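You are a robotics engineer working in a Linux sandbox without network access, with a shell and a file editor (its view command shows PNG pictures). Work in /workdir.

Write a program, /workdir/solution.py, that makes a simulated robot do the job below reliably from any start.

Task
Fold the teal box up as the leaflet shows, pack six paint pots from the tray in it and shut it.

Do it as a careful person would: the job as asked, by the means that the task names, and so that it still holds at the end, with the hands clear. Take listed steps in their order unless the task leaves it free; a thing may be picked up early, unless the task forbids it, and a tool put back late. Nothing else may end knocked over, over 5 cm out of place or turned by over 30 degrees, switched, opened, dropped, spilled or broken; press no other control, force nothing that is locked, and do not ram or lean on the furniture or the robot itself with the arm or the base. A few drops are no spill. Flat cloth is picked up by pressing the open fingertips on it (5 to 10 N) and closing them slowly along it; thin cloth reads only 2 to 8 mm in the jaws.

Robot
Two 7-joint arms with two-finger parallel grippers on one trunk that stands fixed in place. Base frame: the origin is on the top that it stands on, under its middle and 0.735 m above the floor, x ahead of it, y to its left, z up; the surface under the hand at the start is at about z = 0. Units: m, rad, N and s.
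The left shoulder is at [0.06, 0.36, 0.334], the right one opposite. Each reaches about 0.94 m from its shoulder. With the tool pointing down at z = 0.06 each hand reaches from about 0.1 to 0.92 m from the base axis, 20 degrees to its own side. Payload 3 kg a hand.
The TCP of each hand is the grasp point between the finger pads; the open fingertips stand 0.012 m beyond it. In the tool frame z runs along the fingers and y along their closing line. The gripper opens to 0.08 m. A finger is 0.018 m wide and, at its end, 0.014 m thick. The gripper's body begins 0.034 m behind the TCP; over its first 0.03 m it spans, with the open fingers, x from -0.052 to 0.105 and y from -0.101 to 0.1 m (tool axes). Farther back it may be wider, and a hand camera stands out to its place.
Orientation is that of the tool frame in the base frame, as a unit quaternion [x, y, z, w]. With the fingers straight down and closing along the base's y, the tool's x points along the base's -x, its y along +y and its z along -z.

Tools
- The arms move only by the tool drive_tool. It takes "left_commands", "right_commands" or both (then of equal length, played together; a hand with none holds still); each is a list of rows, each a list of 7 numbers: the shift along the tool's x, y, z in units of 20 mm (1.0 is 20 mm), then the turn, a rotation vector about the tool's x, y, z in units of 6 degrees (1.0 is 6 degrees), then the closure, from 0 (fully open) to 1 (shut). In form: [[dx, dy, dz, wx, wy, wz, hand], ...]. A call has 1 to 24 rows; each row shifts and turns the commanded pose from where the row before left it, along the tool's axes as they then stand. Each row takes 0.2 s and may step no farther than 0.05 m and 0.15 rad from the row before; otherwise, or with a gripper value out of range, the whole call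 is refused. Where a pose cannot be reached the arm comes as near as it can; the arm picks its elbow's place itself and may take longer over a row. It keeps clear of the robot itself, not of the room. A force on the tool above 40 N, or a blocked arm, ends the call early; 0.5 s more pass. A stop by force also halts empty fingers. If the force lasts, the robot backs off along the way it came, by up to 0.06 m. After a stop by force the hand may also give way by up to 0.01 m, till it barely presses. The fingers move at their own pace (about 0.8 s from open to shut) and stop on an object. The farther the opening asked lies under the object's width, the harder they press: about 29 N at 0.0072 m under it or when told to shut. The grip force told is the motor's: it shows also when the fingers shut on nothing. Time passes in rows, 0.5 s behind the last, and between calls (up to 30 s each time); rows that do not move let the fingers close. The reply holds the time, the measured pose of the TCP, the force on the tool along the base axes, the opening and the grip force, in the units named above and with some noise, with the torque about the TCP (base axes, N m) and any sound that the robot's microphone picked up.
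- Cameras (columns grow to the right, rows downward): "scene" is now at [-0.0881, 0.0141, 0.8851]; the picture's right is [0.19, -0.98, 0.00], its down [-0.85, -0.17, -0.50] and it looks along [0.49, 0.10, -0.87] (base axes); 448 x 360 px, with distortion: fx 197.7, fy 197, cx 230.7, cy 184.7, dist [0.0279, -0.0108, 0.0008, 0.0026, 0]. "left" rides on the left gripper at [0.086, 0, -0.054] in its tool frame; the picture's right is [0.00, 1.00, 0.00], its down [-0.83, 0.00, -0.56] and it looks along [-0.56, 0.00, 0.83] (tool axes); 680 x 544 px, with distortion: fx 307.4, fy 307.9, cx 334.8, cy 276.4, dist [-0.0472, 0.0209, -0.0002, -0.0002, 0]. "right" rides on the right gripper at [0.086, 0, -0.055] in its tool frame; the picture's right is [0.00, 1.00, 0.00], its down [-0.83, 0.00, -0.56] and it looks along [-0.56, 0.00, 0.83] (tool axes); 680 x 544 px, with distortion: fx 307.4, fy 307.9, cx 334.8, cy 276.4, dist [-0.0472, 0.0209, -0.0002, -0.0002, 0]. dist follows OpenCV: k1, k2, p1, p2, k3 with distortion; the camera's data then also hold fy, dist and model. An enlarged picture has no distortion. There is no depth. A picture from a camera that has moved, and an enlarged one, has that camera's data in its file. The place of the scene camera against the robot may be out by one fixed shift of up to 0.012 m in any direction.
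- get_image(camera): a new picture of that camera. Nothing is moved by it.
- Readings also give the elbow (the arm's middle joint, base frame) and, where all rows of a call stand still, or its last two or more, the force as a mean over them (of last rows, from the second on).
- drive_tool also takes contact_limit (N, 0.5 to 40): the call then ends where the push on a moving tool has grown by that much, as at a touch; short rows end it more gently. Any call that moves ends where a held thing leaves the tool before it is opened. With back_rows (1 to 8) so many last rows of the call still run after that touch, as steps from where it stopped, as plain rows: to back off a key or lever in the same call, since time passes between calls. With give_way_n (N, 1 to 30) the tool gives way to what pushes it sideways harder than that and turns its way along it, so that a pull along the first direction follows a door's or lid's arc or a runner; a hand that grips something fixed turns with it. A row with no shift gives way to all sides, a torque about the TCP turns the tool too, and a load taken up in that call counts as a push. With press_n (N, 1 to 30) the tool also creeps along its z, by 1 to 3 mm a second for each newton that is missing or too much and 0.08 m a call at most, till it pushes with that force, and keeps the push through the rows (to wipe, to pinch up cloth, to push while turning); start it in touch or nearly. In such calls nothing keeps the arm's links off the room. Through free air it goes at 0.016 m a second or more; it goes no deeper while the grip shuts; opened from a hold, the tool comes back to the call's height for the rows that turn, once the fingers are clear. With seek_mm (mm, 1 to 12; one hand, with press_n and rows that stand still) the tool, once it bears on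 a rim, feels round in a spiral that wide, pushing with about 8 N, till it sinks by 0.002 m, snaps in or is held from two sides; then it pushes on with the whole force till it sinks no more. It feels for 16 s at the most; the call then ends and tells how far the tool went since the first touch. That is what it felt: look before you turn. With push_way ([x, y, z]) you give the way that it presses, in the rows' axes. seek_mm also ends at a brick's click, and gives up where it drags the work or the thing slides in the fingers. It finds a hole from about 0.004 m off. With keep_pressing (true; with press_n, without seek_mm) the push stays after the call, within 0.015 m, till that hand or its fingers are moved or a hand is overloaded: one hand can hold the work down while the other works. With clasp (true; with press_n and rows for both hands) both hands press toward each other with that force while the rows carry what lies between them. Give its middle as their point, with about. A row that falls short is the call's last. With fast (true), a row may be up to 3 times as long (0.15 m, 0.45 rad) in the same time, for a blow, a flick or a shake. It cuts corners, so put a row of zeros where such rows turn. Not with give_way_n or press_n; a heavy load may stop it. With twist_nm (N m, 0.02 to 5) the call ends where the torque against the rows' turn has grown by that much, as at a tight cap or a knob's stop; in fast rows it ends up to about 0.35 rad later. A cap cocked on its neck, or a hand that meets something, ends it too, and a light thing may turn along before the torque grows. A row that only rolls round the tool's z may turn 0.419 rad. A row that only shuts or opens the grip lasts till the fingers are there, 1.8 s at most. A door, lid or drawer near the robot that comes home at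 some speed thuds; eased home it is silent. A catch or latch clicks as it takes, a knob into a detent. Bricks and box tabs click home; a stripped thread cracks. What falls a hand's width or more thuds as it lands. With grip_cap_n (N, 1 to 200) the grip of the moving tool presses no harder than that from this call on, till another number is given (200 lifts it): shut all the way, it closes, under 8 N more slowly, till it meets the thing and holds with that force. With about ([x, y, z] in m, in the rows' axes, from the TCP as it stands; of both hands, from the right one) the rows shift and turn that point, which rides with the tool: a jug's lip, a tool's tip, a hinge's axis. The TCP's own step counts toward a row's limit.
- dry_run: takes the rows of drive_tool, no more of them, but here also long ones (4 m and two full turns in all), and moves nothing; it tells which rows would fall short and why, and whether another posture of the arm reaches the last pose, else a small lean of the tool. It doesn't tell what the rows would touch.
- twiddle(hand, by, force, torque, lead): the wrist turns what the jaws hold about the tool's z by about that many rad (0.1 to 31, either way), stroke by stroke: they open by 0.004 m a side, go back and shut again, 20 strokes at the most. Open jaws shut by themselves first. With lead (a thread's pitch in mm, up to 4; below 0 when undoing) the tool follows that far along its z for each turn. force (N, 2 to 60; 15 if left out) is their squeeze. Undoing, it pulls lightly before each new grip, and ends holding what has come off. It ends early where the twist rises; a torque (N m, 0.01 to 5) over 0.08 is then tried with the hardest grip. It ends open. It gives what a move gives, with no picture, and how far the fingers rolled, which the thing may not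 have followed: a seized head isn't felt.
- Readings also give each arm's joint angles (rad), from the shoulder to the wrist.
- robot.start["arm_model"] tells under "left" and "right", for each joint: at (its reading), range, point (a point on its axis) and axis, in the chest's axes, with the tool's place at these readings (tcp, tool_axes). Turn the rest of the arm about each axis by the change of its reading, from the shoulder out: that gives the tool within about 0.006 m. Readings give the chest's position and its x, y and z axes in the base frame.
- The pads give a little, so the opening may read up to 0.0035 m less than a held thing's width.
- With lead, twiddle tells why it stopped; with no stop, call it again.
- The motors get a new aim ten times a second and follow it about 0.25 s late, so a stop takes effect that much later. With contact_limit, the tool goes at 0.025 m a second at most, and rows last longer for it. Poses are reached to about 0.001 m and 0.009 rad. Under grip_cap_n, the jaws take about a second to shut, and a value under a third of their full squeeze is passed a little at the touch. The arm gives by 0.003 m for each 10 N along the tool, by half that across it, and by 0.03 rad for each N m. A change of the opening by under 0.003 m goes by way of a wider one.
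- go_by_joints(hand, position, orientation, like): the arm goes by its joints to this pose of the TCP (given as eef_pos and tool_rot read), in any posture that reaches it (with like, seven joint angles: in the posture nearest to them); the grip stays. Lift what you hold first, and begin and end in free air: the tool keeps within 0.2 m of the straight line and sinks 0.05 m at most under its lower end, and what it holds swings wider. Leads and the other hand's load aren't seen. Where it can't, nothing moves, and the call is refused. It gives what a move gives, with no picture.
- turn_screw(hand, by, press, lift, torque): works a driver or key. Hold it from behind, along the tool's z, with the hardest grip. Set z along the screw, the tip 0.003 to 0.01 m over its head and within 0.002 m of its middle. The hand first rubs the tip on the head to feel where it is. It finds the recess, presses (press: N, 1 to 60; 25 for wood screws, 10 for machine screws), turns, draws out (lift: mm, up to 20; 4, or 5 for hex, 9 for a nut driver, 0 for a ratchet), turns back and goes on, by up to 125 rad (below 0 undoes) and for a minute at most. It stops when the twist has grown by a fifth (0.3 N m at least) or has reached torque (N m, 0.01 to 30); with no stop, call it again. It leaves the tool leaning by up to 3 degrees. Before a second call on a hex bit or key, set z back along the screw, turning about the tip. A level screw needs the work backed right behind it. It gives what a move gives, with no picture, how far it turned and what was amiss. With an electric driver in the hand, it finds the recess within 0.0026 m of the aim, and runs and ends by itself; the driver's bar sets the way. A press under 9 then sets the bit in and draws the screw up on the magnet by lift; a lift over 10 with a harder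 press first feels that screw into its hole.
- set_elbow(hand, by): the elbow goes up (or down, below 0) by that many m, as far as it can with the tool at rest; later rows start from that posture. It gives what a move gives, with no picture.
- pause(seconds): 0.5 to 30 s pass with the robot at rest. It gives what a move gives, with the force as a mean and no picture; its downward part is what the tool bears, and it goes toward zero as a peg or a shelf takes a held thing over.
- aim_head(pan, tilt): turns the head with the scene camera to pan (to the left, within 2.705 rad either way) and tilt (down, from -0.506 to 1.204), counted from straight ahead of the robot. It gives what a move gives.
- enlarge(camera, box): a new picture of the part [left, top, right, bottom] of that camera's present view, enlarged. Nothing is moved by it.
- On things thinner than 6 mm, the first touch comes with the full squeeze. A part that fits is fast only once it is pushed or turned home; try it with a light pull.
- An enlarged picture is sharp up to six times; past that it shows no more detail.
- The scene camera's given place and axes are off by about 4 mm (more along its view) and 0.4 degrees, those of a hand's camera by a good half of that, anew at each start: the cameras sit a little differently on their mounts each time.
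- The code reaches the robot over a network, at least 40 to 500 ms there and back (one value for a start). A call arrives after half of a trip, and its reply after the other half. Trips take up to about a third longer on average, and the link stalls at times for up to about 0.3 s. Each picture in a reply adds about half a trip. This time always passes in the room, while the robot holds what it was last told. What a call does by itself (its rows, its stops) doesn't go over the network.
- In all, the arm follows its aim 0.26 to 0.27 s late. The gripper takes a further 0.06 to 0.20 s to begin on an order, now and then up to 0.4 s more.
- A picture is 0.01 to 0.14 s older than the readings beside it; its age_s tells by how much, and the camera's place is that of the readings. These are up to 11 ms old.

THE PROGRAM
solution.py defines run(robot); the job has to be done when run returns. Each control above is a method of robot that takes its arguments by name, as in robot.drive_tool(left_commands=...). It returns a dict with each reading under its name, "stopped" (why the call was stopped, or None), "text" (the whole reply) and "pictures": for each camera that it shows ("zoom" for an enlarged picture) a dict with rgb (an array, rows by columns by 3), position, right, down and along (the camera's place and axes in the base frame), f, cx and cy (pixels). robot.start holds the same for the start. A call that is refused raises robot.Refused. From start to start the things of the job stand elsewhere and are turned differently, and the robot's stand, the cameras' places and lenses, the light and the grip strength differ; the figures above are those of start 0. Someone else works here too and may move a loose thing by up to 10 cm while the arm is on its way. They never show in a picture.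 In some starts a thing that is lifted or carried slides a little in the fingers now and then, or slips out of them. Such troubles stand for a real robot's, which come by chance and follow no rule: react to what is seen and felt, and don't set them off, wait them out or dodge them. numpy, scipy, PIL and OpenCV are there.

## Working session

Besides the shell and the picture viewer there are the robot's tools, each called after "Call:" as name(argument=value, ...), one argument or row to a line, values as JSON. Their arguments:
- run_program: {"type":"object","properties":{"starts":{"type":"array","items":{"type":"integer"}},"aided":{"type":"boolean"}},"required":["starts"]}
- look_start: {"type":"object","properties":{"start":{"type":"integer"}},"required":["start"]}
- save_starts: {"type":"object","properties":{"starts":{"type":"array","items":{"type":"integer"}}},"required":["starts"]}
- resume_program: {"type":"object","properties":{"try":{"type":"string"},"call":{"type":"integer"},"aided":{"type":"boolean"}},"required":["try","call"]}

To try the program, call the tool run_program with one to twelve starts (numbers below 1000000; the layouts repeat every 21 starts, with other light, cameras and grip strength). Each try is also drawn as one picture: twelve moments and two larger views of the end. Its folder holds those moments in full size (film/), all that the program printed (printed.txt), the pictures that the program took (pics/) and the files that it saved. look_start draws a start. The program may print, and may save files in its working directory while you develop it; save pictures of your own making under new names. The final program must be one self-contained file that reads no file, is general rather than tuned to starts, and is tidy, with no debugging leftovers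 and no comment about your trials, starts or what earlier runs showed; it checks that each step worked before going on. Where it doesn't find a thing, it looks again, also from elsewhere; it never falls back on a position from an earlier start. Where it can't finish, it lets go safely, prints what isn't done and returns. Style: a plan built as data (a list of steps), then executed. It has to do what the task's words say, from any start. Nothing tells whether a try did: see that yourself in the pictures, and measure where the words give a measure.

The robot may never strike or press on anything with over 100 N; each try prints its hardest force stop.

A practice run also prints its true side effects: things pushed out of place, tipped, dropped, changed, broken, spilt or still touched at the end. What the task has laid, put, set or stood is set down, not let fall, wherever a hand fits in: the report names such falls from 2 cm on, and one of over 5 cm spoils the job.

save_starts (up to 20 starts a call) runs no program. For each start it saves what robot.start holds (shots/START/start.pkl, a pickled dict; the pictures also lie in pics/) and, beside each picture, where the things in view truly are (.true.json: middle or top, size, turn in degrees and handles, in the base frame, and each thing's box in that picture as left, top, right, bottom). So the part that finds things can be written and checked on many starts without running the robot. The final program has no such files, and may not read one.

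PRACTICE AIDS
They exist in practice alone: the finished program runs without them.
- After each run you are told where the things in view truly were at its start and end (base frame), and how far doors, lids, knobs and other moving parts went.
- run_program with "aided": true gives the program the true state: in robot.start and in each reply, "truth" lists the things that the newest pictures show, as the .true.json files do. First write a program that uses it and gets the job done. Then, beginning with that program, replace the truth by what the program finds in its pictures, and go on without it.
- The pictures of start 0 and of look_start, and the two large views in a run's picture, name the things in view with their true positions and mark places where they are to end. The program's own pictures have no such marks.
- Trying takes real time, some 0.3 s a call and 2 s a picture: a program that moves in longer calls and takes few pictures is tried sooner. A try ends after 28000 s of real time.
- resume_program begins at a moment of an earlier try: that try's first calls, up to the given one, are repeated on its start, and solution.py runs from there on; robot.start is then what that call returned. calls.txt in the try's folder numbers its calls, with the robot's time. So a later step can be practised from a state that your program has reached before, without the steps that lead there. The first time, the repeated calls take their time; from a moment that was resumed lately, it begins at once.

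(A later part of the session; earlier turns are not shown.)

```bash
cd /workdir; cat src/10_util.py src/20_arm.py src/30_box.py
```

```text
"""Fold the teal mailer box, pack the six paint pots in it and shut it.

One hand holds the card down while the other folds it. The job is the list PLAN at the end of this file.
Each step offers many ways of doing it, a planner picks one that both arms can reach, and the result is
checked before the next step begins. Lengths in the box's or the tool's own frame are mm, all others m.
"""
import itertools
from collections import namedtuple

import cv2
import numpy as np
from scipy import ndimage, optimize, sparse, spatial
from scipy.sparse import csgraph
from scipy.spatial.transform import Rotation

MM = 0.001
X, Y, UP = np.eye(3)
HANDS = ("left", "right")
OTHER = {"left": "right", "right": "left"}


class Failed(Exception):
    """A step did not have the result it should have."""


def unit(v):
    v = np.asarray(v, float)
    return v / np.linalg.norm(v, axis=-1, keepdims=True)


def length(v):
    return np.sqrt(np.einsum("...i,...i", v, v))


def turn(axis, degrees):
    """Rotation matrix about a unit axis; a stack of them for an array of angles."""
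    K = np.array([[0, -axis[2], axis[1]], [axis[2], 0, -axis[0]], [-axis[1], axis[0], 0]])
    angle = np.radians(np.asarray(degrees, float))[..., None, None]
    return np.eye(3) + np.sin(angle) * K + (1 - np.cos(angle)) * (K @ K)


def heading(degrees):
    return turn(UP, degrees) @ X


def bearing(v):
    return np.degrees(np.arctan2(v[1], v[0]))


def wrap(degrees):
    return (degrees + 180) % 360 - 180


def pointing_down(closing, lean=(0, 0, 0)):
    """Tool axes with the closing line on the given bearing and the wrist leaning by a vector of degrees."""
    y = heading(closing)
    tilt = Rotation.from_rotvec(np.cross(UP, lean), degrees=True).as_matrix()
    return tilt @ np.column_stack([np.cross(y, -UP), y, -UP])


def block_distance(points, low, high):
    """Signed distance from points to an axis-parallel block."""
    out = np.maximum(low - points, points - high)
    return length(np.maximum(out, 0)) + np.minimum(np.maximum(np.maximum(out[..., 0], out[..., 1]), out[..., 2]), 0)


# ---------------------------------------------------------------- shape and kinematics of the arms

TIP, FINGER_WIDTH, FINGER_THICKNESS, WIDE_OPEN = 12.3, 18, 14, 80
HAND_BLOCKS = np.array([                    # opposite corners in the tool frame
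    [(-19, -101, -50), (19, 101, -34)], [(-28, -102, -100), (28, 102, -50)], [(-52, -18, -80), (-26, 18, -43)],
    [(73, -22, -84), (111, 22, -46)], [(0, -15, -110), (100, 15, -76)], [(-42, -42, -300), (42, 42, -100)]], float)
HAND_BALLS = np.array(                      # centre and radius in the tool frame
    [[0, y, -67, 33] for y in (-74, -37, 0, 37, 74)]
    + [[-33, 0, -62, 25], [92, 0, -65, 27], [58, 0, -90, 20], [0, -60, -128, 30], [0, 70, -105, 20],
       [0, 0, -125, 46], [0, 0, -165, 47], [0, 0, -207, 49], [0, 0, -250, 49]]) * MM


def finger_blocks(gap):
    pad = gap / 2
    one = np.array([[(-9, pad, -5), (9, pad + 14, TIP)], [(-10, pad, -15), (10, pad + 19, -5)],
                    [(-10, pad, -34), (10, pad + 25, -15)]])
    return np.sort(np.concatenate([one, one * (1, -1, 1)]), axis=1)


def corners(blocks):
    return np.array([c for low, high in blocks for c in itertools.product(*zip(low, high))])


def fingertip(R, way, gap=0, side=None):
    """The point of the fingertips (or of one side's) that lies farthest along a direction, from the TCP."""
    points = np.array([(sx * x, sy * (gap / 2 + y), z) for x, z in ((6.5, TIP), (9, TIP - 2.5)) for sx in (-1, 1)
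                       for y in (0, FINGER_THICKNESS) for sy in ((side,) if side else (-1, 1))]) @ R.T
    reach = points @ way
    return points[reach > reach.max() - 0.1].mean(0)


def angle_about(axis, u, v):
    return np.arctan2(np.cross(u, v) @ axis, np.sum(u * v, -1) - (u @ axis) * (v @ axis))


def angles_about(outer, inner, u, v, sign):
    """Angles about two axes at right angles that take u to v."""
    along_outer, along_inner = v @ outer, u @ inner
    rest = np.sum(v * v, -1) - along_outer ** 2 - along_inner ** 2
    across = sign * np.sqrt(np.where(rest < 0, np.nan, rest))
    between = sum(a[..., None] * b for a, b in
                  ((along_outer, outer), (along_inner, inner), (across, np.cross(outer, inner))))
    return angle_about(outer, between, v), angle_about(inner, u, between)


def apply(R, v):
    return (R @ v[..., None])[..., 0]


def inverse(R):
    return np.swapaxes(R, -1, -2)


class Arm:
    """Kinematics of one arm for whole batches of joint angles, and its shape as a set of balls."""

    def __init__(self, model, chest):
        self.at = np.array(model["at"])
        self.low, self.high = np.array(model["range"]).T
        self.points = np.array(model["point"]) + chest
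        self.axes = unit(model["axis"])
        self.tcp = np.array(model["tcp"]) + chest
        self.tool = np.array(model["tool_axes"]).T
        shoulder, _, upper, elbow, wrist = self.points[:5]
        up = unit(upper - shoulder)
        fore = self.axes[4] * np.sign(self.axes[4] @ (wrist - elbow))
        knuckle = self.tcp - 0.207 * self.tool[:, 2]
        balls = [(0, shoulder + s * self.axes[1], 0.066) for s in (-0.065, 0, 0.065)]
        balls += [(0, shoulder + s * self.axes[1] - 0.07 * UP, 0.064) for s in (-0.04, 0.04)]
        balls += [(1, shoulder + s * self.axes[1] + 0.07 * up, 0.064) for s in (-0.04, 0.04)]
        balls += [(2, shoulder + s * up, 0.062) for s in (0.13, 0.19, 0.25)]
        balls += [(3, elbow + s * self.axes[3], 0.062) for s in (-0.055, 0, 0.055)]
        balls += [(4, wrist - s * fore, 0.06) for s in (0.32, 0.27, 0.22)]
        balls += [(4, wrist - s * fore + o * self.axes[5], r) for s, o, r in
                  ((0.17, 0.04, 0.045), (0.125, 0.075, 0.035), (0.075, 0.085, 0.037), (0, 0.075, 0.055), (0, 0, 0.055))]
        balls += [(5, (wrist + knuckle) / 2, 0.05)]
        balls += [(6, self.tcp + self.tool @ b[:3], b[3]) for b in HAND_BALLS]
        self.link, self.centre, self.radius = (np.array(column) for column in zip(*balls))

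    def joint(self, i, radians):
        return turn(self.axes[i], np.degrees(radians))

    def links(self, q):
        """Rotation and shift of each link against the reference posture."""
        R, t = np.broadcast_to(np.eye(3), (len(q), 3, 3)), np.zeros((len(q), 3))
        links = []
        for i, point in enumerate(self.points):
            fixed = R @ point + t
            R = R @ self.joint(i, q[:, i] - self.at[i])
            t = fixed - R @ point
            links.append((R, t))
        return links

    def tool_pose(self, q):
        R, t = self.links(q)[6]
        return R @ self.tcp + t, R @ self.tool

    def balls(self, q):
        return np.concatenate([inverse(R @ self.centre[self.link == i].T) + t[:, None]
                               for i, (R, t) in enumerate(self.links(q))], axis=1)

    def slack(self, q):
        return np.minimum(q - self.low, self.high - q).min(-1)

    def postures(self, p, R, rolls=40):
        """Joint angles that reach each tool pose, over the last joint's whole range, and their poses' numbers."""
        shoulder, elbow, wrist, knuckle = self.points[[0, 3, 4, 6]]
        pose, q7, flip, side = (g.ravel() for g in np.meshgrid(
            np.arange(len(p)), np.linspace(self.low[6] + 0.1, self.high[6] - 0.1, rolls) - self.at[6],
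            (-1, 1), (-1, 1), indexing="ij"))
        R7 = (R @ self.tool.T)[pose]
        R6 = R7 @ self.joint(6, -q7)
        reach = p[pose] + R7 @ (knuckle - self.tcp) + R6 @ (wrist - knuckle) - shoulder
        a, b = wrist - elbow, shoulder - elbow
        cosine = (a @ a + b @ b - np.sum(reach * reach, 1)) / (2 * length(a) * length(b))
        q4 = angle_about(self.axes[3], a, b) - np.arccos(np.where(abs(cosine) > 1, np.nan, cosine))
        R4 = self.joint(3, q4)
        q5, q6 = angles_about(*self.axes[4:6], apply(inverse(R6), -reach), inverse(R4) @ b - a, flip)
        R3 = R6 @ inverse(R4 @ self.joint(4, q5) @ self.joint(5, q6))
        q1, q2 = angles_about(*self.axes[:2], np.broadcast_to(self.axes[2], reach.shape), R3 @ self.axes[2], side)
        q3 = angle_about(self.axes[2], self.axes[1], inverse(self.joint(0, q1) @ self.joint(1, q2)) @ R3 @ self.axes[1])
        middle = (self.low + self.high) / 2
        q = (np.column_stack([q1, q2, q3, q4, q5, q6, q7]) + self.at - middle + np.pi) % (2 * np.pi) - np.pi + middle
        good = self.slack(q) > 0
        return q[good], pose[good]

    def follow(self, q, p, R):
        """Where the joints end when the tool goes straight to a pose with the least joint motion; nan if it cannot."""
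        q, busy = q.copy(), np.flatnonzero(np.isfinite(q[:, 0]))
        for _ in range(16):
            links = self.links(q[busy])
            tcp, tool = links[6][0] @ self.tcp + links[6][1], links[6][0] @ self.tool
            miss = np.hstack([p[busy] - tcp, np.cross(tool, R[busy], axis=1).sum(2) / 2])
            size = np.maximum(length(miss[:, :3]) / 0.05, length(miss[:, 3:]) / 0.25)
            axes = np.stack([turned @ axis for (turned, _), axis in zip(links, self.axes)], 1)
            levers = np.stack([tcp - turned @ point - t for (turned, t), point in zip(links, self.points)], 1)
            JT = np.concatenate([np.cross(axes, levers), axes], axis=2)
            wanted = (miss / np.maximum(size, 1)[:, None])[..., None]
            q[busy] += (JT @ np.linalg.solve(inverse(JT) @ JT + 1e-4 * np.eye(6), wanted))[..., 0]
            busy = busy[size > 0.1]
            if not len(busy):
                break
        q[busy] = np.nan
        return q


# ---------------------------------------------------------------- the box and the things around it
# Box frame: origin under the middle of the base, x to the right side, y toward the lid.

CARD = 3.2
POT_RADIUS, POT_HEIGHT, TRAY_FLOOR = 19, 27, 4
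TRAY_SIZE = np.array([0.22, 0.15, 0.012])
LEAFLET_SIZE, LEAFLET_SLANT = np.array([0.42, 0.193, 0.265]), 0.14

Panel = namedtuple("Panel", "parent hinge out reach outline")


def cut_blank():
    """The panels as they lie flat: the middle of each hinge, the way out to the free edge and the outline."""
    panels = {}

    def add(name, parent, hinge, out, outline):
        outline = np.array([(*corner, CARD / 2) for corner in outline])
        hinge, out = np.array([*hinge, CARD / 2]), np.array([*out, 0.0])
        panels[name] = Panel(parent, hinge, out, ((outline - hinge) @ out).max(), outline)

    def across(name, parent, out, half):
        add(name, parent, (0, half[0][1]), (0, out), half + [(-x, y) for x, y in half[::-1]])

    across("base", None, 1, [(84, -76.5), (84, 76.5)])
    across("front wall", "base", -1, [(84, -76.5), (84, -127.5)])
    across("wall top", "front wall", -1, [(84, -127.5), (82, -134)])
    across("inner wall", "wall top", -1, [(80, -134), (77.5, -182)])
    across("back wall", "base", 1, [(83.5, 76.5), (83.5, 127.5)])
    across("lid", "back wall", 1, [(79.5, 127.5), (79.5, 270.5)])
    across("lid flap", "lid", 1, [(73, 270.5), (62, 312.5)])
    wing = [(79.5, 133), (88, 135), (97, 142), (107, 156), (114, 167), (121.5, 182), (121.5, 247), (79.5, 263)]
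    ear = [(87, 73.2), (87, 131), (123, 131), (132.5, 112), (132.5, 73.2)]
    for side, sx in (("left", -1), ("right", 1)):
        add(f"{side} side", "base", (84 * sx, 0), (sx, 0),
            [(sx * x, y) for x, y in ((84, -73.2), (134.5, -73.2), (134.5, 73.2), (84, 73.2))])
        add(f"{side} lid wing", "lid", (79.5 * sx, 214.5), (sx, 0), [(sx * x, y) for x, y in wing])
        for end, sy in (("front", -1), ("back", 1)):
            add(f"{side} {end} ear", f"{side} side", (84 * sx, 73.2 * sy), (0, sy), [(sx * x, sy * y) for x, y in ear])
    return panels


PANELS = cut_blank()


def along_outline(outline, spacing):
    return np.concatenate([np.linspace(a, b, int(np.ceil(length(b - a) / spacing)), endpoint=False)
                           for a, b in zip(outline, np.roll(outline, -1, 0))])


def cover(outline):
    middle = outline.mean(0)
    return np.concatenate([along_outline(middle + (outline - middle) * scale, spacing)
                           for scale, spacing in ((1, 8), (0.6, 15), (0.25, 20))])


PANEL_POINTS = {name: cover(panel.outline) for name, panel in PANELS.items()}

# A tool pose to pass. If it names the states that the box may then be in, the planner checks it.
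Way = namedtuple("Way", "p R gap speed folds", defaults=(0, 0.12, None))


class Box:
    """Where the box lies and how far each crease is folded, in degrees."""

    def __init__(self, x, y, yaw, folds=None):
        self.place = np.array([x, y, yaw], float)
        self.origin, self.axes = np.array([x, y, 0.0]), turn(UP, yaw)
        self.folds = dict(folds or {})

    def moved(self, place):
        return Box(*place, self.folds)

    def folded(self, folds):
        return Box(*self.place, {**self.folds, **folds})

    def world(self, points):
        return self.origin + np.asarray(points) * MM @ self.axes.T

    def local(self, points):
        return (points - self.origin) @ self.axes / MM

    def placed(self, ways):
        return [way._replace(p=self.world(way.p), R=self.axes @ way.R) for way in ways]

    def frames(self):
        frames = {}
        for name, panel in PANELS.items():
            R, t = frames.get(panel.parent, (np.eye(3), np.zeros(3)))
            turned = R @ turn((panel.out[1], -panel.out[0], 0), self.folds.get(name, 0))
            frames[name] = turned, R @ panel.hinge + t - turned @ panel.hinge
        return frames

    def points(self):
        frames = self.frames()
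        return self.world(np.concatenate([p @ frames[name][0].T + frames[name][1] for name, p in PANEL_POINTS.items()]))

    def gone(self, other):
        """How far the farthest corner of the blank has to go to lie as the other does."""
        ends = [(x, y, 0) for x in (-84, 84) for y in (-182, 312)]
        return length(self.world(ends) - other.world(ends)).max()

    def raised_points(self):
        points = self.points()
        return points[points[:, 2] > 2 * CARD * MM]


def post_distance(points, x, y, radius, top):
    return np.maximum(np.hypot(points[..., 0] - x, points[..., 1] - y) - radius, points[..., 2] - top)


def in_frame(points, place):
    return (points - (place[0], place[1], 0)) @ turn(UP, place[2])


class Room:
    """All that is to be kept clear of besides the box. Places are (x, y, yaw)."""

    def __init__(self, shoulders):
        self.shoulders = shoulders
        self.leaflet = None             # middle of its lower edge, its x along that edge and its y to its back
        self.tray = None
        self.pots = []                  # middles of their lids

    def robot_distance(self, points):
        parts = [post_distance(points, -0.015, 0, 0.03, 2), post_distance(points, 0, 0, 0.052, 0.08),
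                 block_distance(points, (-0.09, -0.032, 0.06), (0.075, 0.032, 0.105))]
        for x, y, z in self.shoulders:
            parts += [post_distance(points, x, y, 0.072, z - 0.1),
                      block_distance(points, (x - 0.155, y - 0.095, -1), (x - 0.02, y + 0.095, 0.09))]
        return np.min(parts, axis=0)

    def leaflet_distance(self, points):
        p = in_frame(points, self.leaflet)
        width, depth, height = LEAFLET_SIZE
        return np.maximum(block_distance(p, (-width / 2, 0, -1), (width / 2, depth, height)),
                          p @ unit((0, -height, LEAFLET_SLANT)))

    def tray_distance(self, points):
        return block_distance(in_frame(points, self.tray), -TRAY_SIZE * (0.5, 0.5, 100), TRAY_SIZE * (0.5, 0.5, 1))

    def bounds_distance(self, points):
        """The arms keep off the far wall, under its shelf and over whatever lies beyond the right arm."""
        return np.min([0.74 - points[..., 0], block_distance(points, (0.46, -2, 0.69), (2, 2, 2)),
                       block_distance(points, (0.14, -2, -1), (2, -0.33, 0.05))], axis=0)

    def distance(self, points):
        return np.min([self.robot_distance(points), self.leaflet_distance(points), self.bounds_distance(points)], axis=0)

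    def card_distance(self, points):
        return np.minimum(self.distance(points), self.tray_distance(points))

    def slide(self, box, goal, count=12):
        """Places by which the box gets to a goal on the table, on a short way that keeps off the things around."""
        points, scale = box.local(box.points())[::3] * MM, np.array([1, 1, 0.003])

        def places(inner):
            return np.vstack([box.place, inner.reshape(-1, 3) / scale, goal])

        def faults(inner):
            all_places = places(inner)
            cloud = points @ inverse(turn(UP, all_places[:, 2])) + (all_places * (1, 1, 0))[:, None]
            crowding = length(np.maximum(0.014 - self.card_distance(cloud), 0))
            return np.append(np.diff(all_places * scale, axis=0), 2 * crowding)

        straight = np.linspace(box.place, goal, count + 1)[1:-1] * scale
        return places(optimize.least_squares(faults, straight.ravel(), x_scale=0.01, max_nfev=25).x)

    def pot_points(self, spare=None):
        rim = heading(np.arange(0, 360, 24)) * (POT_RADIUS - CARD / 2) * MM - CARD / 2 * MM * UP
        return np.concatenate([np.zeros((0, 3))] + [pot + rim for pot in self.pots if pot is not spare])
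```

```bash
cd /workdir; cat src/50_rig.py src/60_planner.py
```

```text
# ---------------------------------------------------------------- driving the robot

class Rig:
    """Turns tool poses into the robot's rows, and keeps track of what each hand was last told."""

    def __init__(self, robot):
        self.robot, self.now, self.heard = robot, robot.start, ""
        self.aim = {hand: self.pose(hand) for hand in HANDS}
        self.gap = {hand: min(self.opening(hand), WIDE_OPEN) for hand in HANDS}

    def pose(self, hand):
        return np.array(self.now[hand + "_eef_pos"]), Rotation.from_quat(self.now[hand + "_tool_rot"]).as_matrix()

    def joints(self, hand):
        return np.array(self.now[hand + "_joint angles"])

    def force(self, hand):
        return np.array(self.now.get(hand + "_mean force", self.now[hand + "_force"]))

    def opening(self, hand):
        return self.now[hand + "_opening"] / MM

    def take(self, reply, may_stop=False):
        self.now = reply
        self.heard += str(reply.get("heard", ""))
        if reply["stopped"]:
            self.aim = {hand: self.pose(hand) for hand in HANDS}
            if not may_stop:
                raise Failed(reply["stopped"])

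    def row(self, hand, shift=(0, 0, 0), rotation=(0, 0, 0)):
        closure = np.clip(1 - self.gap[hand] / WIDE_OPEN, 0, 1)
        return [float(v) for v in (*np.divide(shift, 0.02), *np.degrees(rotation) / 6, closure)]

    def send(self, hand, rows, **options):
        for i in range(0, len(rows), 24):
            self.take(self.robot.drive_tool(**{hand + "_commands": rows[i:i + 24]}, **options),
                      may_stop="contact_limit" in options)
            if self.now["stopped"]:
                return
        if "press_n" in options:
            self.aim[hand] = self.pose(hand)
        self.check_aim(hand)

    def drive(self, hand, ways, rest=0, **options):
        rows = []
        for way in ways:
            p, R = self.aim[hand]
            self.aim[hand], self.gap[hand] = (way.p, way.R), way.gap
            rotation = Rotation.from_matrix(R.T @ way.R).as_rotvec()
            n = int(np.ceil(max(length(way.p - p) / (0.2 * way.speed), length(rotation) / 0.12, 0.5)))
            rows += [self.row(hand, (way.p - p) / n @ R @ Rotation.from_rotvec(rotation * i / n).as_matrix(), rotation / n)
                     for i in range(n)]
        self.send(hand, rows + [self.row(hand)] * rest, **options)

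    def shift(self, hand, by, speed=0.12, **options):
        p, R = self.aim[hand]
        self.drive(hand, [Way(p + by, R, self.gap[hand], speed, None)], **options)

    def lift(self, hand, height):
        """Go straight up from a pose in which the arm may be bent by its own push."""
        rows = [self.row(hand, 0.02 * UP @ self.aim[hand][1])] * int(np.ceil(height / 0.02))
        self.take(self.robot.drive_tool(**{hand + "_commands": rows}))
        self.aim[hand] = self.pose(hand)

    def grip(self, hand, gap, **options):
        self.gap[hand] = gap
        self.send(hand, [self.row(hand)], **options)

    def downward(self, hand):
        return [float(v) for v in -UP @ self.aim[hand][1]]

    def press(self, hand, newtons):
        self.send(hand, [self.row(hand)] * 3, press_n=newtons, push_way=self.downward(hand), keep_pressing=True)

    def swing(self, hand, arm, q):
        """Go to a posture by the joints; False if the robot will not."""
        (p,), (R,) = arm.tool_pose(q[None])
        try:
            self.take(self.robot.go_by_joints(hand=hand, position=p.tolist(), like=q.tolist(),
                                              orientation=Rotation.from_matrix(R).as_quat().tolist()))
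        except self.robot.Refused:
            return False
        self.aim[hand] = p, R
        self.check_aim(hand)
        return True

    def check_aim(self, hand):
        if length(self.pose(hand)[0] - self.aim[hand][0]) > 0.014:
            self.aim[hand] = self.pose(hand)
            raise Failed(f"the {hand} hand fell short of its aim")


# ---------------------------------------------------------------- choosing postures and routes

WRIST_BERTH, WRIST_FROM_BASE = 0.062, 0.25      # the robot keeps a wrist so far from the other arm and from its own base

# Lists of ways in the box's frame, from free air to free air, and whether the fingers may touch raised card on them.
Path = namedtuple("Path", "legs cost touches", defaults=(True,))
Option = namedtuple("Option", "cost hand path q")       # q: the joints at each way that names its folds


def penalty(room, least, plenty):
    return np.where(room >= least, (np.maximum(plenty - room, 0) / (plenty - least)) ** 2, np.inf)


def blocks_room(p, R, blocks, points):
    """How far the blocks of a tool keep from points on the middle of a card, for each of several tool poses."""
    if not len(points):
        return np.ones(len(p))
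    local = ((points - p[:, None]) @ R / MM).astype(np.float32)
    room = np.min([block_distance(local, low, high).min(1) for low, high in blocks.astype(np.float32)], axis=0)
    return (room - CARD / 2) * MM


def unlike(options, tried):
    return [option for option in options if option.hand != tried.hand or length(option.q[0] - tried.q[0]) > 0.3]


class Planner:
    def __init__(self, arms, room):
        self.arms, self.room = arms, room
        self.radius = arms["left"].radius
        link = arms["left"].link
        self.inner, self.moving, self.outer = link < 3, link > 1, link > 4
        wrist = length(arms["left"].centre - arms["left"].points[4]) < 0.05
        self.wrist = np.argmax(wrist)
        self.apart = np.add.outer(self.radius, self.radius) + WRIST_BERTH * (np.outer(wrist, link > 3) | np.outer(link > 3, wrist))

    def between(self, a, b):
        """Least gap between each set of balls in a and each set in b."""
        gaps = spatial.distance.cdist(a.reshape(-1, 3), b.reshape(-1, 3)).reshape(*a.shape[:2], *b.shape[:2])
        return (gaps - self.apart[:, None]).min((1, 3))

    def arm_room(self, hand, q):
        """How far the arm keeps from the room and from itself."""
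        balls = self.arms[hand].balls(q)
        room = (self.room.distance(balls[:, self.moving]) - self.radius[self.moving]).min(1)
        own = length(balls[:, self.outer, None] - balls[:, None, self.inner]) - self.radius[self.inner]
        wrist = length((balls[:, self.wrist] - self.arms[hand].points[0])[:, :2]) - WRIST_FROM_BASE
        return np.min([room, (own.min(2) - self.radius[self.outer]).min(1), wrist], axis=0)

    def strain(self, hand, q):
        arm = self.arms[hand]
        cost = penalty(arm.slack(q), 0.04, 0.3) + penalty(q[:, 3], 0.75, 1.2) + 0.08 * abs(q[:, 4]) + 0.03 * abs(q[:, 2])
        good = np.isfinite(cost)
        cost[good] += penalty(self.arm_room(hand, q[good]), 0.008, 0.045)
        return cost

    def hand_cost(self, box, ways, pots, touches):
        """What speaks against each of several tool poses, whichever arm takes it. All have the same folds."""
        p, R, gap = (np.array(column) for column in list(zip(*ways))[:3])
        p, R = box.world(p), box.axes @ R
        points = np.concatenate([box.folded(folds).raised_points() for folds in ways[0].folds] + [pots])
        body = p[:, None] + corners(HAND_BLOCKS) * MM @ inverse(R)
        room = np.minimum(body[..., 2] - CARD * MM, self.room.tray_distance(body)).min(1)
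        good = room > 0
        room[good] = np.minimum(room[good], blocks_room(p[good], R[good], HAND_BLOCKS, points))
        for width in np.unique(gap):
            good = (gap == width) & (room > 0)
            blocks = finger_blocks(width)
            tips = p[good, None] + corners(blocks) * MM @ inverse(R[good])
            room[good] = np.min([room[good], self.room.tray_distance(tips).min(1), self.room.distance(tips).min(1) - 0.003,
                                 blocks_room(p[good], R[good], blocks, pots if touches else points)], axis=0)
        return penalty(room, 0.0005, 0.008)

    def options(self, box, paths, hands=HANDS, spare=None):
        """The paths that a hand can follow, each in its best postures, cheapest first."""
        keys = [[way for leg in path.legs for way in leg if way.folds] for path in paths]
        pots, keep = self.room.pot_points(spare), max(2, 300 // len(paths))
        base = np.zeros(len(paths))
        for ways in zip(*keys):
            alive = np.flatnonzero(np.isfinite(base))
            if len(alive):
                base[alive] = np.maximum(base[alive], self.hand_cost(box, [ways[i] for i in alive], pots, paths[0].touches))
        base += [path.cost for path in paths]
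        alive = np.flatnonzero(np.isfinite(base))
        P, R = (np.array([[way[k] for way in ways] for ways in keys]) for k in (0, 1))
        P, R, found = box.world(P), box.axes @ R, []
        for hand in hands:
            q, index = self.arms[hand].postures(P[alive, 0], R[alive, 0])
            index, cost = alive[index], self.strain(hand, q)
            order = np.lexsort((cost, index))
            rank = np.arange(len(order)) - np.searchsorted(index[order], index[order])
            order = order[(rank < keep) & np.isfinite(cost[order])]
            Q, index, cost = [q[order]], index[order], cost[order]
            for t in range(1, P.shape[1]):
                Q.append(self.arms[hand].follow(np.where(np.isfinite(cost)[:, None], Q[-1], np.nan), P[index, t], R[index, t]))
                cost = np.maximum(cost, self.strain(hand, Q[-1]))
            found += [Option(c + base[i], hand, paths[i], q) for c, i, q in zip(cost, index, np.stack(Q, 1)) if c < np.inf]
        return sorted(found, key=lambda option: option.cost)

    def choices(self, box, works, holds=()):
        """Ways to do a move, best first: its cost, the holding hand's option if there is one, the working hand's."""
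        works = self.options(box, works)
        if holds and works:
            holds = self.options(box, holds, {OTHER[work.hand] for work in works})
            for least in (0.012, 0.016, 0.022, 0.03):
                cost, hold, work = self.pair(works, holds, least)
                if cost < np.inf:
                    yield cost, hold, work
                    works, holds = unlike(works, work), unlike(holds, hold)
        else:
            for _ in range(6):
                if works:
                    yield works[0].cost, works[0]
                    works = unlike(works, works[0])

    def pair(self, works, holds, least):
        """The cheapest working and holding option whose arms keep so far apart."""
        bound, found = np.inf, (None, None)
        for hand in HANDS:
            theirs = [option for option in holds if option.hand != hand][:900]
            if not theirs:
                continue
            balls = self.arms[OTHER[hand]].balls(np.array([option.q[-1] for option in theirs]))
            for work in [option for option in works if option.hand == hand][:120]:
                cost, crowding = work.cost + np.array([option.cost for option in theirs]), np.zeros(len(theirs))
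                for pose in self.arms[hand].balls(work.q)[::-1]:
                    alive = cost + crowding < bound
                    if alive.any():
                        crowding[alive] = np.maximum(crowding[alive], penalty(self.between(pose[None], balls[alive])[0], least, 0.045))
                best = np.argmin(cost + crowding)
                if cost[best] + crowding[best] < bound:
                    bound, found = cost[best] + crowding[best], (theirs[best], work)
        return bound, *found

    def route(self, hand, start, goal, other, points, gap, rng, direct):
        """Postures that lead from start to goal by straight joint moves, or None. other: the other arm's joints."""
        arm, other = self.arms[hand], self.arms[OTHER[hand]].balls(other[None])
        blocks = np.concatenate([HAND_BLOCKS, finger_blocks(gap), [[(-20, -20, 0), (20, 20, 30)]]])

        def rooms(q):
            p, R = arm.tool_pose(q)
            lowest = (p[:, None] + corners(blocks) * MM @ inverse(R))[..., 2].min(1)
            return np.column_stack([self.arm_room(hand, q), self.between(arm.balls(q), other)[:, 0],
                                    blocks_room(p, R, blocks, points), lowest - 0.03])

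        ends = rooms(np.array([start, goal]))
        least = np.minimum(ends.min(0) - 0.003, 0.022)
        if ends[1, 1] < 0.005:
            return None

        def clear(a, b):
            q = np.linspace(a, b, 3 + int(length(b - a) / 0.07))
            p = arm.tool_pose(q)[0]
            return (length(p - np.linspace(p[0], p[-1], len(p))).max() < 0.17 and p[:, 2].min() > p[[0, -1], 2].min() - 0.035
                    and (rooms(q) > least).all())

        if direct and clear(start, goal):
            return [goal]
        p, R = arm.tool_pose(np.array([start, goal]))
        end = rng.integers(2, size=80)
        lifted = arm.follow(np.array([start, goal])[end], p[end] + rng.uniform((-0.1, -0.15, 0), (0.1, 0.15, 0.2), (80, 3)), R[end])
        between = start + rng.uniform(0, 1, (400, 1)) * (goal - start) + rng.normal(0, 0.4, (400, 7))
        nodes = np.vstack([lifted, between])
        nodes = nodes[arm.slack(nodes) > 0.08]
        nodes = nodes[(rooms(nodes) > 0.022).all(1) & (arm.tool_pose(nodes)[1][:, 2, 2] < -0.6)]
        nodes = np.vstack([start, goal, nodes[:150]])
        cost = spatial.distance.cdist(nodes, nodes) + 0.5
        cost[0, 1], checked = np.inf, set()
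        for _ in range(300):
            before = csgraph.dijkstra(cost, indices=0, return_predecessors=True)[1]
            if before[1] < 0:
                break
            chain = [1]
            while chain[0]:
                chain.insert(0, before[chain[0]])
            for edge in zip(chain, chain[1:]):
                if edge not in checked and not clear(*nodes[list(edge)]):
                    cost[edge] = np.inf
                    break
                checked.add(edge)
            else:
                return list(nodes[chain[1:]])
        return None
```

```bash
cd /workdir; cat src/70_moves.py src/80_job.py
```

```text
# ---------------------------------------------------------------- the ways to make each move

AS_IT_IS = [{}]
HOVER = 85                      # height of the fingertips between moves
SKIM = 0.7                      # their height over the table when they catch a flat edge


def spring_back(degrees):
    """Where a crease comes to rest after it was folded so far."""
    return max(0.0, 0.6 * (degrees - 15))


def above(p, height=HOVER + TIP):
    return np.array([p[0], p[1], height])


def lean_cost(lean):
    return 0.5 * (length(lean) / 30) ** 2


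def hold_paths(area, states, rng, count=1500):
    """A fingertip presses somewhere on a rectangle of flat card, clear of the panels in all the given states."""
    paths = []
    for _ in range(count):
        spot = np.append(rng.uniform(*area), CARD)
        lean = heading(rng.uniform(0, 360)) * rng.uniform(0, 32)
        R = pointing_down(rng.uniform(0, 360), lean)
        gap = WIDE_OPEN if abs(R[2, 1]) > 0.1 and rng.random() < 0.5 else 0
        p = spot - fingertip(R, -UP, gap)
        down = [Way(above(p, p[2] + HOVER), R, gap, folds=AS_IT_IS), Way(p + 30 * UP, R, gap, folds=AS_IT_IS),
                Way(p + 10 * UP, R, gap), Way(p + 3 * UP, R, gap, 0.02)]
        paths.append(Path([down, [Way(p, R, gap, folds=states)]], lean_cost(lean), False))
    return paths


def brace_paths(box):
    """The two fingertips come down on the two back ears and close, which draws both sides upright."""
    paths = []
    y = 73.2 + 45 * np.cos(np.radians(np.mean([box.folds[side + " back ear"] for side in HANDS])))
    for half, lean in itertools.product((0, 180), (0, 8, 15, 22, 30)):
        R = pointing_down(half, lean * Y)

        def at(z, gap, **more):
            return Way(np.array([0, y, z]) - TIP * R[:, 2], R, gap, **more)

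        down = [at(HOVER, 80, folds=AS_IT_IS), at(63, 80)] + [at(z, gap, speed=0.012) for z, gap in np.linspace((54, 80), (41, 42), 10)]
        paths.append(Path([down, [at(43, 42, folds=AS_IT_IS)]], lean_cost(2 * lean * Y)))
    return paths


def on_arc(panel, angle, radius, along, under):
    """A point at a radius from a flat-lying hinge, so far under the middle plane of the panel folded by angle."""
    R = turn(np.cross(panel.out, UP), angle)
    return panel.hinge + along * np.cross(panel.out, UP) + R @ (radius * panel.out - under * UP)


def facing(panel, skews, side_leans, out_leans):
    """Tool axes whose closing line points about across a hinge, each with its cost."""
    for half, skew, side, out in itertools.product((0, 180), skews, side_leans, out_leans):
        lean = side * np.cross(panel.out, UP) + out * panel.out
        yield pointing_down(bearing(panel.out) + half + skew, lean), lean_cost(lean) + 0.2 * bool(skew)


def pry_paths(name, places, to=65, bite=8, gap=0, out_leans=(0,), side_leans=(0, -15, 15, -28, 28)):
    """A fingertip bites the free edge of a flat panel and leads it up around its hinge."""
    panel, paths = PANELS[name], []
    for (R, cost), along in itertools.product(facing(panel, (0,), side_leans, out_leans), places):
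        edge = fingertip(R, -panel.out - 0.5 * UP, gap, np.sign(R[:, 1] @ panel.out) if gap else None)
        under = CARD / 2 - SKIM - edge[2] + fingertip(R, -UP, gap)[2]
        low, free = (on_arc(panel, a, panel.reach + r, along, under) - edge for a, r in ((0, 7), (to - 15, 12)))
        down = [Way(above(low), R, gap, folds=AS_IT_IS), Way(low + 10 * UP, R, gap),
                Way(low + 2.5 * UP, R, gap, 0.02)]
        lift = [Way(on_arc(panel, a, panel.reach - bite, along, under) - edge, R, gap, 0.04 if a else 0.012,
                        [{name: a}] if a == to else None) for a in np.linspace(0, to, 10)]
        leave = [Way(free, R, gap, 0.05), Way(above(free), R, gap, folds=AS_IT_IS)]
        paths.append(Path([down, [Way(low, R, gap, 0.005, AS_IT_IS)], lift[:1], lift[1:], leave], cost))
    return paths


def sweep_paths(box, name, places, to):
    """A fingertip gets behind a half-raised panel, folds it well past upright and lets it come back."""
    panel, start, paths = PANELS[name], box.folds[name], []
    for (R, cost), along in itertools.product(facing(panel, (0, 45, 90, 135), (0, -22, 22), (0, 15)), places):
        edge = fingertip(R, -panel.out - UP)

        def at(angle):
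            if angle < 90:
                return on_arc(panel, angle, panel.reach, along, CARD / 2) - 10 * UP - edge
            return on_arc(panel, angle, panel.reach - 10, along, CARD / 2) - edge

        first, last = at(start) + 14 * panel.out, at(spring_back(to) - 12)
        down = [Way(above(first), R, folds=AS_IT_IS), Way(first, R, folds=AS_IT_IS)]
        fold = [Way(at(a), R, 0, 0.05 if i < 11 else 0.015, [{name: a}] if i in (6, 12) else None)
                for i, a in enumerate(np.linspace(start, to, 13))]
        back = [Way(at(a), R, 0, 0.06) for a in np.linspace(to, spring_back(to) - 12, 6)[1:]]
        paths.append(Path([down, fold, back, [Way(above(last + 10 * panel.out), R)]], cost))
    return paths


def ear_paths(box, name, to=143):
    """The jaws pinch an upright ear from above and turn it around its hinge."""
    panel, paths = PANELS[name], []
    start, rest = box.folds.get(name, 0), spring_back(to)
    for half, lean in itertools.product((0, 180), (0, -12, 12)):
        def at(angle, gap, height=28, **more):
            R = turn(UP, angle * np.sign(panel.hinge[0] * panel.hinge[1]))
            tool = R @ pointing_down(half, lean * panel.out)
            return Way(above(panel.hinge + 46 * R @ panel.out, height) - TIP * tool[:, 2], tool, gap, **more)

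        down = [at(start, 56, HOVER, folds=AS_IT_IS), at(start, 56, folds=AS_IT_IS)]
        fold = [at(a, 0, folds=[{name: a}]if i % 4 == 3 else None) for i, a in enumerate(np.linspace(start, to, 25)[1:])]
        back = [at(a, 0) for a in np.linspace(to, rest, 11)[1:]]
        paths.append(Path([down, fold, back, [at(rest, 24, HOVER, folds=[{name: rest}])]], lean_cost(lean * X)))
    return paths


def clamp_paths(name):
    """The open jaws straddle a side and clamp its back ear flat against it, so that the ear stays in for good."""
    paths = []
    for half, lean in itertools.product((0, 180), (0, -15, 15, -28, 28)):
        R = pointing_down(half, lean * Y)

        def at(y, gap, z=30, **more):
            return Way(np.array([PANELS[name].hinge[0], y, z]) - TIP * R[:, 2], R, gap, **more)

        down = [at(110, 78, z, folds=AS_IT_IS) for z in (HOVER, 30)]
        fold = [at(y, gap, speed=0.05) for y, gap in ((58, 78), (52, 66), (47, 54), (43, 42), (40, 30), (38, 20), (38, 11))]
        fold[-1] = fold[-1]._replace(folds=[{name: 170}])
        paths.append(Path([down, fold, fold[-2::-1] + [at(88, 78), at(88, 78, HOVER, folds=AS_IT_IS)]], lean_cost(lean * Y)))
    return paths


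def rolled(*degrees):
    return dict(zip(("front wall", "wall top", "inner wall"), degrees))


FRONT_UP = [    # leading edge of the fingertip (y, z) and the folds of the front's three creases
    (-180, 12, (0, 0, 25)), (-163, 38, (6, 6, 40)), (-138, 61, (20, 10, 50)), (-118, 70, (30, 10, 58)),
    (-100, 77, (45, 10, 58)), (-77, 80, (62, 10, 58)), (-55, 78, (78, 10, 58)), (-37, 73, (91, 10, 58))]
ROLL_OVER = [   # tip of the inner finger's pad (y, z), gap between the pads and the folds
    (-152, 66, 36, (31, 0, 42)), (-114, 80, 36, (51, 4, 58)), (-72, 80, 36, (75, 8, 66)), (-54, 70, 36, (88, 9, 72)),
    (-48, 59, 36, (91, 11, 78)), (-46, 44, 36, (91, 13, 106)), (-48, 33, 33, (91, 16, 116)), (-53, 24, 27, (91, 25, 120)),
    (-59, 17, 21, (91, 45, 115)), (-63, 16, 17, (91, 60, 110)), (-66, 16, 13, (90, 80, 97))]


def front_paths():
    """A fingertip gets behind the raised inner wall and pushes the whole front up against the ears."""
    paths = []
    for (R, cost), x in itertools.product(facing(PANELS["front wall"], (0, 90), (0, -15, 15), (0, 12, 24)), (-15, 0, 15)):
        def at(y, z, **more):
            return Way(np.array([x, y, z]) - fingertip(R, Y - UP), R, **more)

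        down = [at(-196, z, folds=AS_IT_IS) for z in (HOVER, 10)]
        push = [at(y, z, speed=0.05, folds=[rolled(*folds)] if i % 2 else None) for i, (y, z, folds) in enumerate(FRONT_UP)]
        paths.append(Path([down, push, [at(-70, 84, speed=0.07), at(-140, 84, speed=0.07), at(-150, 115, folds=AS_IT_IS)]], cost))
    return paths


def roll_paths():
    """One finger pushes the inner wall over the ears and down, while the other backs the front wall."""
    paths = []
    for (R, cost), x in itertools.product(facing(PANELS["front wall"], (0,), (0,), (0,)), (-12, 0, 12)):
        def at(y, z, gap, **more):
            return Way(np.array([x, y - gap / 2, z]) - TIP * R[:, 2], R, gap, **more)

        down = [at(-185, z, 36, folds=AS_IT_IS) for z in (110, 56)]
        over = [at(y, z, gap, speed=0.04 if i < 3 else 0.02, folds=None if i % 3 else [rolled(*folds)])
                for i, (y, z, gap, folds) in enumerate(ROLL_OVER)]
        leave = [at(-43, z, 60, folds=[rolled(90, 90, 90)]) for z in (16, HOVER)]
        paths.append(Path([down, over, leave], cost + abs(x) / 100))
    return paths


def raise_paths(to=68):
    """The jaws pinch a standing wing and swing the lid up around the foot of the back wall."""
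    paths, hinge = [], PANELS["back wall"].hinge
    for x, y, half, lean in itertools.product((-79.5, 79.5), (200, 220), (0, 180), (26, 34, 42)):
        tool = pointing_down(half, lean * Y)

        def at(angle, gap, back=0, **more):
            R = turn(X, angle)
            return Way(hinge + R @ ((x, y, 33) - back * tool[:, 2] - hinge), R @ tool, gap, 0.08, **more)

        rest = spring_back(to)
        down = [at(0, 40, back, folds=AS_IT_IS) for back in (70, 0)]
        up = [at(a, 0, folds=[{"back wall": a}] if i % 6 == 5 else None) for i, a in enumerate(np.linspace(0, to, 19)[1:])]
        back = [at(a, 0) for a in np.linspace(to, rest, 9)[1:]]
        paths.append(Path([down, up, back, [at(rest, 30, 70, folds=[{"back wall": rest}])]], abs(lean - 34) / 40))
    return paths


def lid_folds(swing):
    """How a swing of the lid from flat (0) to shut (180) is shared between its two creases."""
    back = np.interp(swing, (0, 30, 85, 115, 180), (0, 30, 76, 89, 90))
    return {"back wall": back, "lid": swing - back}


def steady_paths(rng, count=700):
    """A fingertip presses on top of the front wall, from well in front so that the lid can come down."""
    paths = []
    for _ in range(count):
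        lean = heading(rng.uniform(-150, -30)) * rng.uniform(15, 55)
        R = pointing_down(rng.uniform(0, 360), lean)
        p = np.array([rng.uniform(-66, 66), -73.3, 54.5]) - fingertip(R, -UP)
        down = [Way(p + 60 * UP, R, folds=AS_IT_IS), Way(p + 10 * UP, R), Way(p + 3 * UP, R, 0, 0.02)]
        paths.append(Path([down, [Way(p, R, folds=[lid_folds(148)])]], lean_cost(lean / 2)))
    return paths


def shut_paths(start):
    """The rear finger pushes the lid over and down, and the front finger tucks the flap in behind the front wall."""
    paths = []
    for x, half, side in itertools.product((-30, -15, 0, 15, 30), (90, 270), (0, -10, 10, -20, 20)):
        def at(swing, gap, off=(0, 0, 0), speed=0.07, checked=False):
            R, t = Box(0, 0, 0, lid_folds(swing)).frames()["lid"]
            tip = R @ (x, 270.5, 0) + t - np.interp(swing, (25, 80), (12, 33)) * (UP if swing < 90 else R @ Y)
            tool = pointing_down(half, side * X + np.interp(swing, (30, 130, 156, 167, 176), (28, 12, -10, -10, 4)) * Y)
            p = tip + off - TIP * tool[:, 2] - gap / 2 * tool[:, 1] * np.sign(tool[1, 1])
            return Way(p, tool, gap, speed, [lid_folds(swing)] if checked else None)

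        down = [at(start, 70, off=(0, 16, z), checked=True) for z in (90, 0)]
        over = [at(a, 70, checked=i % 4 == 0) for i, a in enumerate(np.linspace(start, 135, 13))] + [at(148, 50)]
        shut = [at(a, gap, speed=0.02, checked=a in (156, 167, 180))
                for a, gap in ((156, 30), (162, 30), (167, 30), (171, 40), (176, 56), (180, 56))]
        paths.append(Path([down, over, shut], lean_cost(side * X) + abs(x) / 200))
    return paths


def taken_along(boxes, way):
    """A tool pose that goes along with the box to each of its later places, in the frame of the first."""
    return [way._replace(p=boxes[0].local(box.world(way.p)), R=boxes[0].axes.T @ box.axes @ way.R) for box in boxes[1:]]


def drag_paths(boxes, rng, count=500):
    """Both open fingertips press on flat card and take it through a series of places.

    The table rubs at the corners of the panel pressed on, so the card turns along best under tips near those.
    """
    first, last = boxes[0], boxes[-1]
    flat = [PANELS[name].outline[:, :2] for name, (R, _) in first.frames().items() if R[2, 2] > 0.999 and len(PANELS[name].outline) == 4]
    low, high = np.array([np.sort(outline, axis=0)[1:3] for outline in flat]).swapaxes(0, 1)
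    twist, paths = np.radians(abs(last.place[2] - first.place[2])), []
    while len(paths) < count:
        R, p = pointing_down(rng.uniform(0, 360)), np.append(rng.uniform(low.min(0), high.max(0)), CARD)
        tips = p + np.outer((-1, 1), R[:, 1]) * (WIDE_OPEN + FINGER_THICKNESS) / 2
        inside = np.minimum(tips[:, None, :2] - low, high - tips[:, None, :2]).min(2)
        if inside.max(1).min() < 12:
            continue
        on = inside.argmax(1)
        spread = ((tips[:, :2] - low[on]) * (high[on] - tips[:, :2])).sum(1) * twist ** 2
        slip = np.mean(spread / (spread + (length(last.world(tips) - first.world(tips)) / MM) ** 2 + 1))
        lean = rng.choice((0, 0, -20, 20))
        R = R @ turn(Y, lean)
        p = p - fingertip(R, -UP)
        down = [Way(above(p), R, WIDE_OPEN, folds=AS_IT_IS), Way(p + 10 * UP, R, WIDE_OPEN),
                Way(p + 3 * UP, R, WIDE_OPEN, 0.02, AS_IT_IS)]
        paths.append(Path([down, taken_along(boxes, Way(p, R, WIDE_OPEN, 0.014, AS_IT_IS))], 5 * slip + lean_cost(lean * X), False))
    return paths


def carry_paths(boxes):
    """The jaws pinch a standing wall and slide the box through a series of places."""
    first, paths = boxes[0], []
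    walls = [PANELS[name] for name in ("left side", "right side") if first.folds.get(name, 0) > 55]
    if first.folds.get("inner wall") == 90:
        walls.append(PANELS["front wall"]._replace(hinge=-73.2 * Y))
    for wall, along in itertools.product(walls, (-30, 0, 30)):
        for R, cost in facing(wall, (0,), (0, -18, 18), (0,)):
            p = above(wall.hinge + along * np.cross(wall.out, UP), 28) - TIP * R[:, 2]
            down = [Way(q, R, 56, folds=AS_IT_IS) for q in (above(p), p)]
            slide = taken_along(boxes, Way(p, R, 0, 0.07, AS_IT_IS))
            paths.append(Path([down, slide, taken_along(boxes, Way(above(p), R, 40, folds=AS_IT_IS))[-1:]], cost))
    return paths


# ---------------------------------------------------------------- the job

PARKED = {"left": (0.40, 0.47, 0.31), "right": (0.38, -0.42, 0.31)}
HOLD_FORCE, DRAG_FORCE = 25, 15
WORKBENCH = (0.18, -0.05, -130), (0.46, 0.34, 40)        # the range of places at which the box is worked on
BASE_AREA, FLAT_AREA = ((-68, -60), (68, 62)), ((-66, -170), (66, 258))


class Job:
    def __init__(self, robot):
        self.rig = Rig(robot)
        chest = np.array(robot.start["chest position"])
        self.arms = {hand: Arm(robot.start["arm_model"][hand], chest) for hand in HANDS}
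        self.room = Room([arm.points[0] for arm in self.arms.values()])
        self.planner = Planner(self.arms, self.room)
        self.rng = np.random.default_rng(0)
        self.box, self.holding = None, None

    # ------------------------------------------------------------ getting the arms about

    def obstacles(self):
        return np.vstack([self.box.raised_points(), self.room.pot_points()])

    def parked(self, hand):
        q = self.arms[hand].postures(np.array([PARKED[hand]]), pointing_down(90)[None])[0]
        return q[np.argmin(abs(q[:, [0, 2, 4]]).sum(1))]

    def routes(self, legs, direct):
        """Routes for a series of (hand, joints, gap), one arm moving at a time; None if one of them is blocked."""
        q, found = {hand: self.rig.joints(hand) for hand in HANDS}, []
        for hand, goal, gap in legs:
            if length(goal - q[hand]) < 0.02:
                continue
            route = self.planner.route(hand, q[hand], goal, q[OTHER[hand]], self.obstacles(),
                                       max(gap, self.rig.gap[hand]), self.rng, direct)
            if route is None:
                return None
            found += [(hand, via) for via in route]
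            q[hand] = goal
        return found

    def travel(self, legs):
        """Bring one arm or both to their postures, with the other out of the way first if need be."""
        asides = [[]] + [[(hand, self.parked(hand), 0)] for hand in HANDS if not self.holding]
        refusals = 0
        for aside, order in itertools.product([[]] + asides, itertools.permutations(legs)):
            moves = self.routes(aside + list(order), direct=not refusals) if refusals < 3 else None
            if moves is not None:
                if all(self.rig.swing(hand, self.arms[hand], q) for hand, q in moves):
                    return True
                refusals += 1
        return False

    def begin(self, *options):
        legs = [(option.hand, option.q[0], option.path.legs[0][0].gap) for option in options]
        idle = OTHER[options[0].hand]
        if len(options) == 1 and self.planner.between(self.arms[options[0].hand].balls(options[0].q),
                                                      self.arms[idle].balls(self.rig.joints(idle)[None])).min() < 0.04:
            legs.insert(0, (idle, self.parked(idle), 0))
        if not self.travel(legs):
            return False
        for option in options:
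            gap = option.path.legs[0][0].gap
            if gap != self.rig.gap[option.hand]:
                self.rig.grip(option.hand, gap)
        return True

    def let_go(self):
        if self.holding:
            hand, self.holding = self.holding, None
            self.rig.lift(hand, HOVER * MM)

    def better_place(self, works, holds):
        """The nearby place for the box at which a move is easiest."""
        boxes = [self.box.moved(place) for place in self.rng.uniform(*WORKBENCH, (1500, 3))]
        boxes = sorted((box for box in boxes if self.room.card_distance(box.points()[::3]).min() > 0.015), key=self.box.gone)
        few = [[paths[i] for i in self.rng.permutation(len(paths))[:count]] for paths, count in ((works, 40), (holds, 200))]
        costs = [next(self.planner.choices(box, *few), [np.inf])[0] + 4 * self.box.gone(box) for box in boxes[:160:4]]
        if min(costs, default=np.inf) == np.inf:
            raise Failed("out of the arms' reach")
        return boxes[4 * np.argmin(costs)].place

    def ready(self, works, holds=(), force=HOLD_FORCE, places=3):
        """Have one hand hold the card and the other stand at the start of a path, with the box moved if need be."""
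        self.let_go()
        for attempt in range(places):
            if attempt:
                self.move_box(self.better_place(works, holds))
            for _, *options in self.planner.choices(self.box, works, holds):
                if self.begin(*options):
                    if holds:
                        self.holding = options[0].hand
                        self.follow(self.holding, options[0].path.legs[0], rest=1)
                        self.rig.press(self.holding, force)
                    return options[-1].hand, options[-1].path.legs
        raise Failed("out of the arms' reach")

    def follow(self, hand, ways, **options):
        self.rig.drive(hand, self.box.placed(ways), **options)

    # ------------------------------------------------------------ steps

    def move_box(self, goal):
        (self.carry if carry_paths([self.box] * 2) else self.drag)(goal)

    def drag(self, goal):
        for _ in range(8):
            if self.box.gone(self.box.moved(goal)) < 0.015:
                return
            boxes = [self.box.moved(place) for place in self.room.slide(self.box, goal)]
            gone = np.cumsum([a.gone(b) for a, b in zip(boxes, boxes[1:])])
            boxes = boxes[:1 + np.searchsorted(gone, 1.1 * gone[-1] / np.ceil(gone[-1] / 0.17))]
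            hand, (down, along) = self.ready(drag_paths(boxes, self.rng), places=1)
            self.follow(hand, down, rest=1)
            self.rig.press(hand, DRAG_FORCE)
            self.follow(hand, along, press_n=DRAG_FORCE, push_way=self.rig.downward(hand))
            self.rig.lift(hand, HOVER * MM)
            self.box = boxes[-1]
            self.look()

    def carry(self, goal):
        boxes = [self.box.moved(place) for place in self.room.slide(self.box, goal)]
        hand, (down, slide, leave) = self.ready(carry_paths(boxes), places=1)
        self.follow(hand, down)
        self.rig.grip(hand, 0)
        self.follow(hand, slide, rest=1)
        self.rig.grip(hand, leave[0].gap)
        self.follow(hand, leave)
        self.box = boxes[-1]
        self.look()

    def skim(self, hand, ways):
        """Go down to just over the table, and correct the height by what the arm reads."""
        self.follow(hand, ways, rest=1)
        for _ in range(3):
            miss = ways[-1].p[2] * MM - self.rig.pose(hand)[0][2]
            if abs(miss) < 0.3 * MM:
                break
            self.rig.shift(hand, 0.8 * miss * UP, rest=1)

    def pry(self, name, places, area):
        hand, (down, low, bite, lift, leave) = self.ready(pry_paths(name, places), hold_paths(area, [{name: 35}, {name: 65}], self.rng))
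        self.follow(hand, down, rest=1)
        self.skim(hand, low)
        self.follow(hand, bite, rest=2)
        self.follow(hand, lift + leave)
        self.box.folds[name] = spring_back(60)
        self.look()

    def sweep(self, name, places, area, to):
        states = [{name: a} for a in np.linspace(self.box.folds[name], to, 6)]
        hand, (down, fold, back, leave) = self.ready(sweep_paths(self.box, name, places, to), hold_paths(area, states, self.rng))
        self.follow(hand, down + fold, rest=2); self.look()
        self.follow(hand, back + leave)
        self.box.folds[name] = spring_back(to)
        self.look()

    def ear(self, name):
        states = [{name: a} for a in range(0, 151, 30)]
        hand, (down, fold, back, leave) = self.ready(ear_paths(self.box, name), hold_paths(FLAT_AREA, states, self.rng))
        self.follow(hand, down)
        self.rig.grip(hand, 0)
        self.follow(hand, fold + back)
        self.rig.grip(hand, leave[0].gap)
        self.follow(hand, leave)
        self.box.folds[name] = spring_back(143)
        self.look()

    def front(self):
        hand, (down, push, leave) = self.ready(front_paths(), hold_paths(((-50, 0), (50, 55)), [rolled(91, 10, 58)], self.rng))
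        self.follow(hand, down + push, rest=2); self.look()
        self.follow(hand, leave)
        self.box.folds.update(rolled(46, 0, 30))
        self.look()

    def roll(self):
        hand, (down, over, leave) = self.ready(roll_paths(), brace_paths(self.box), 12); self.look()
        self.follow(hand, down + over)
        self.rig.grip(hand, 7); self.look()
        for n in (15,22,29):
            self.rig.send(hand, [self.rig.row(hand)] * 8, press_n=n); self.look()
        self.rig.grip(hand, 0); self.look()
        self.rig.grip(hand, leave[0].gap)
        self.follow(hand, leave)
        self.box.folds.update(rolled(90, 90, 90))
        self.look()
```

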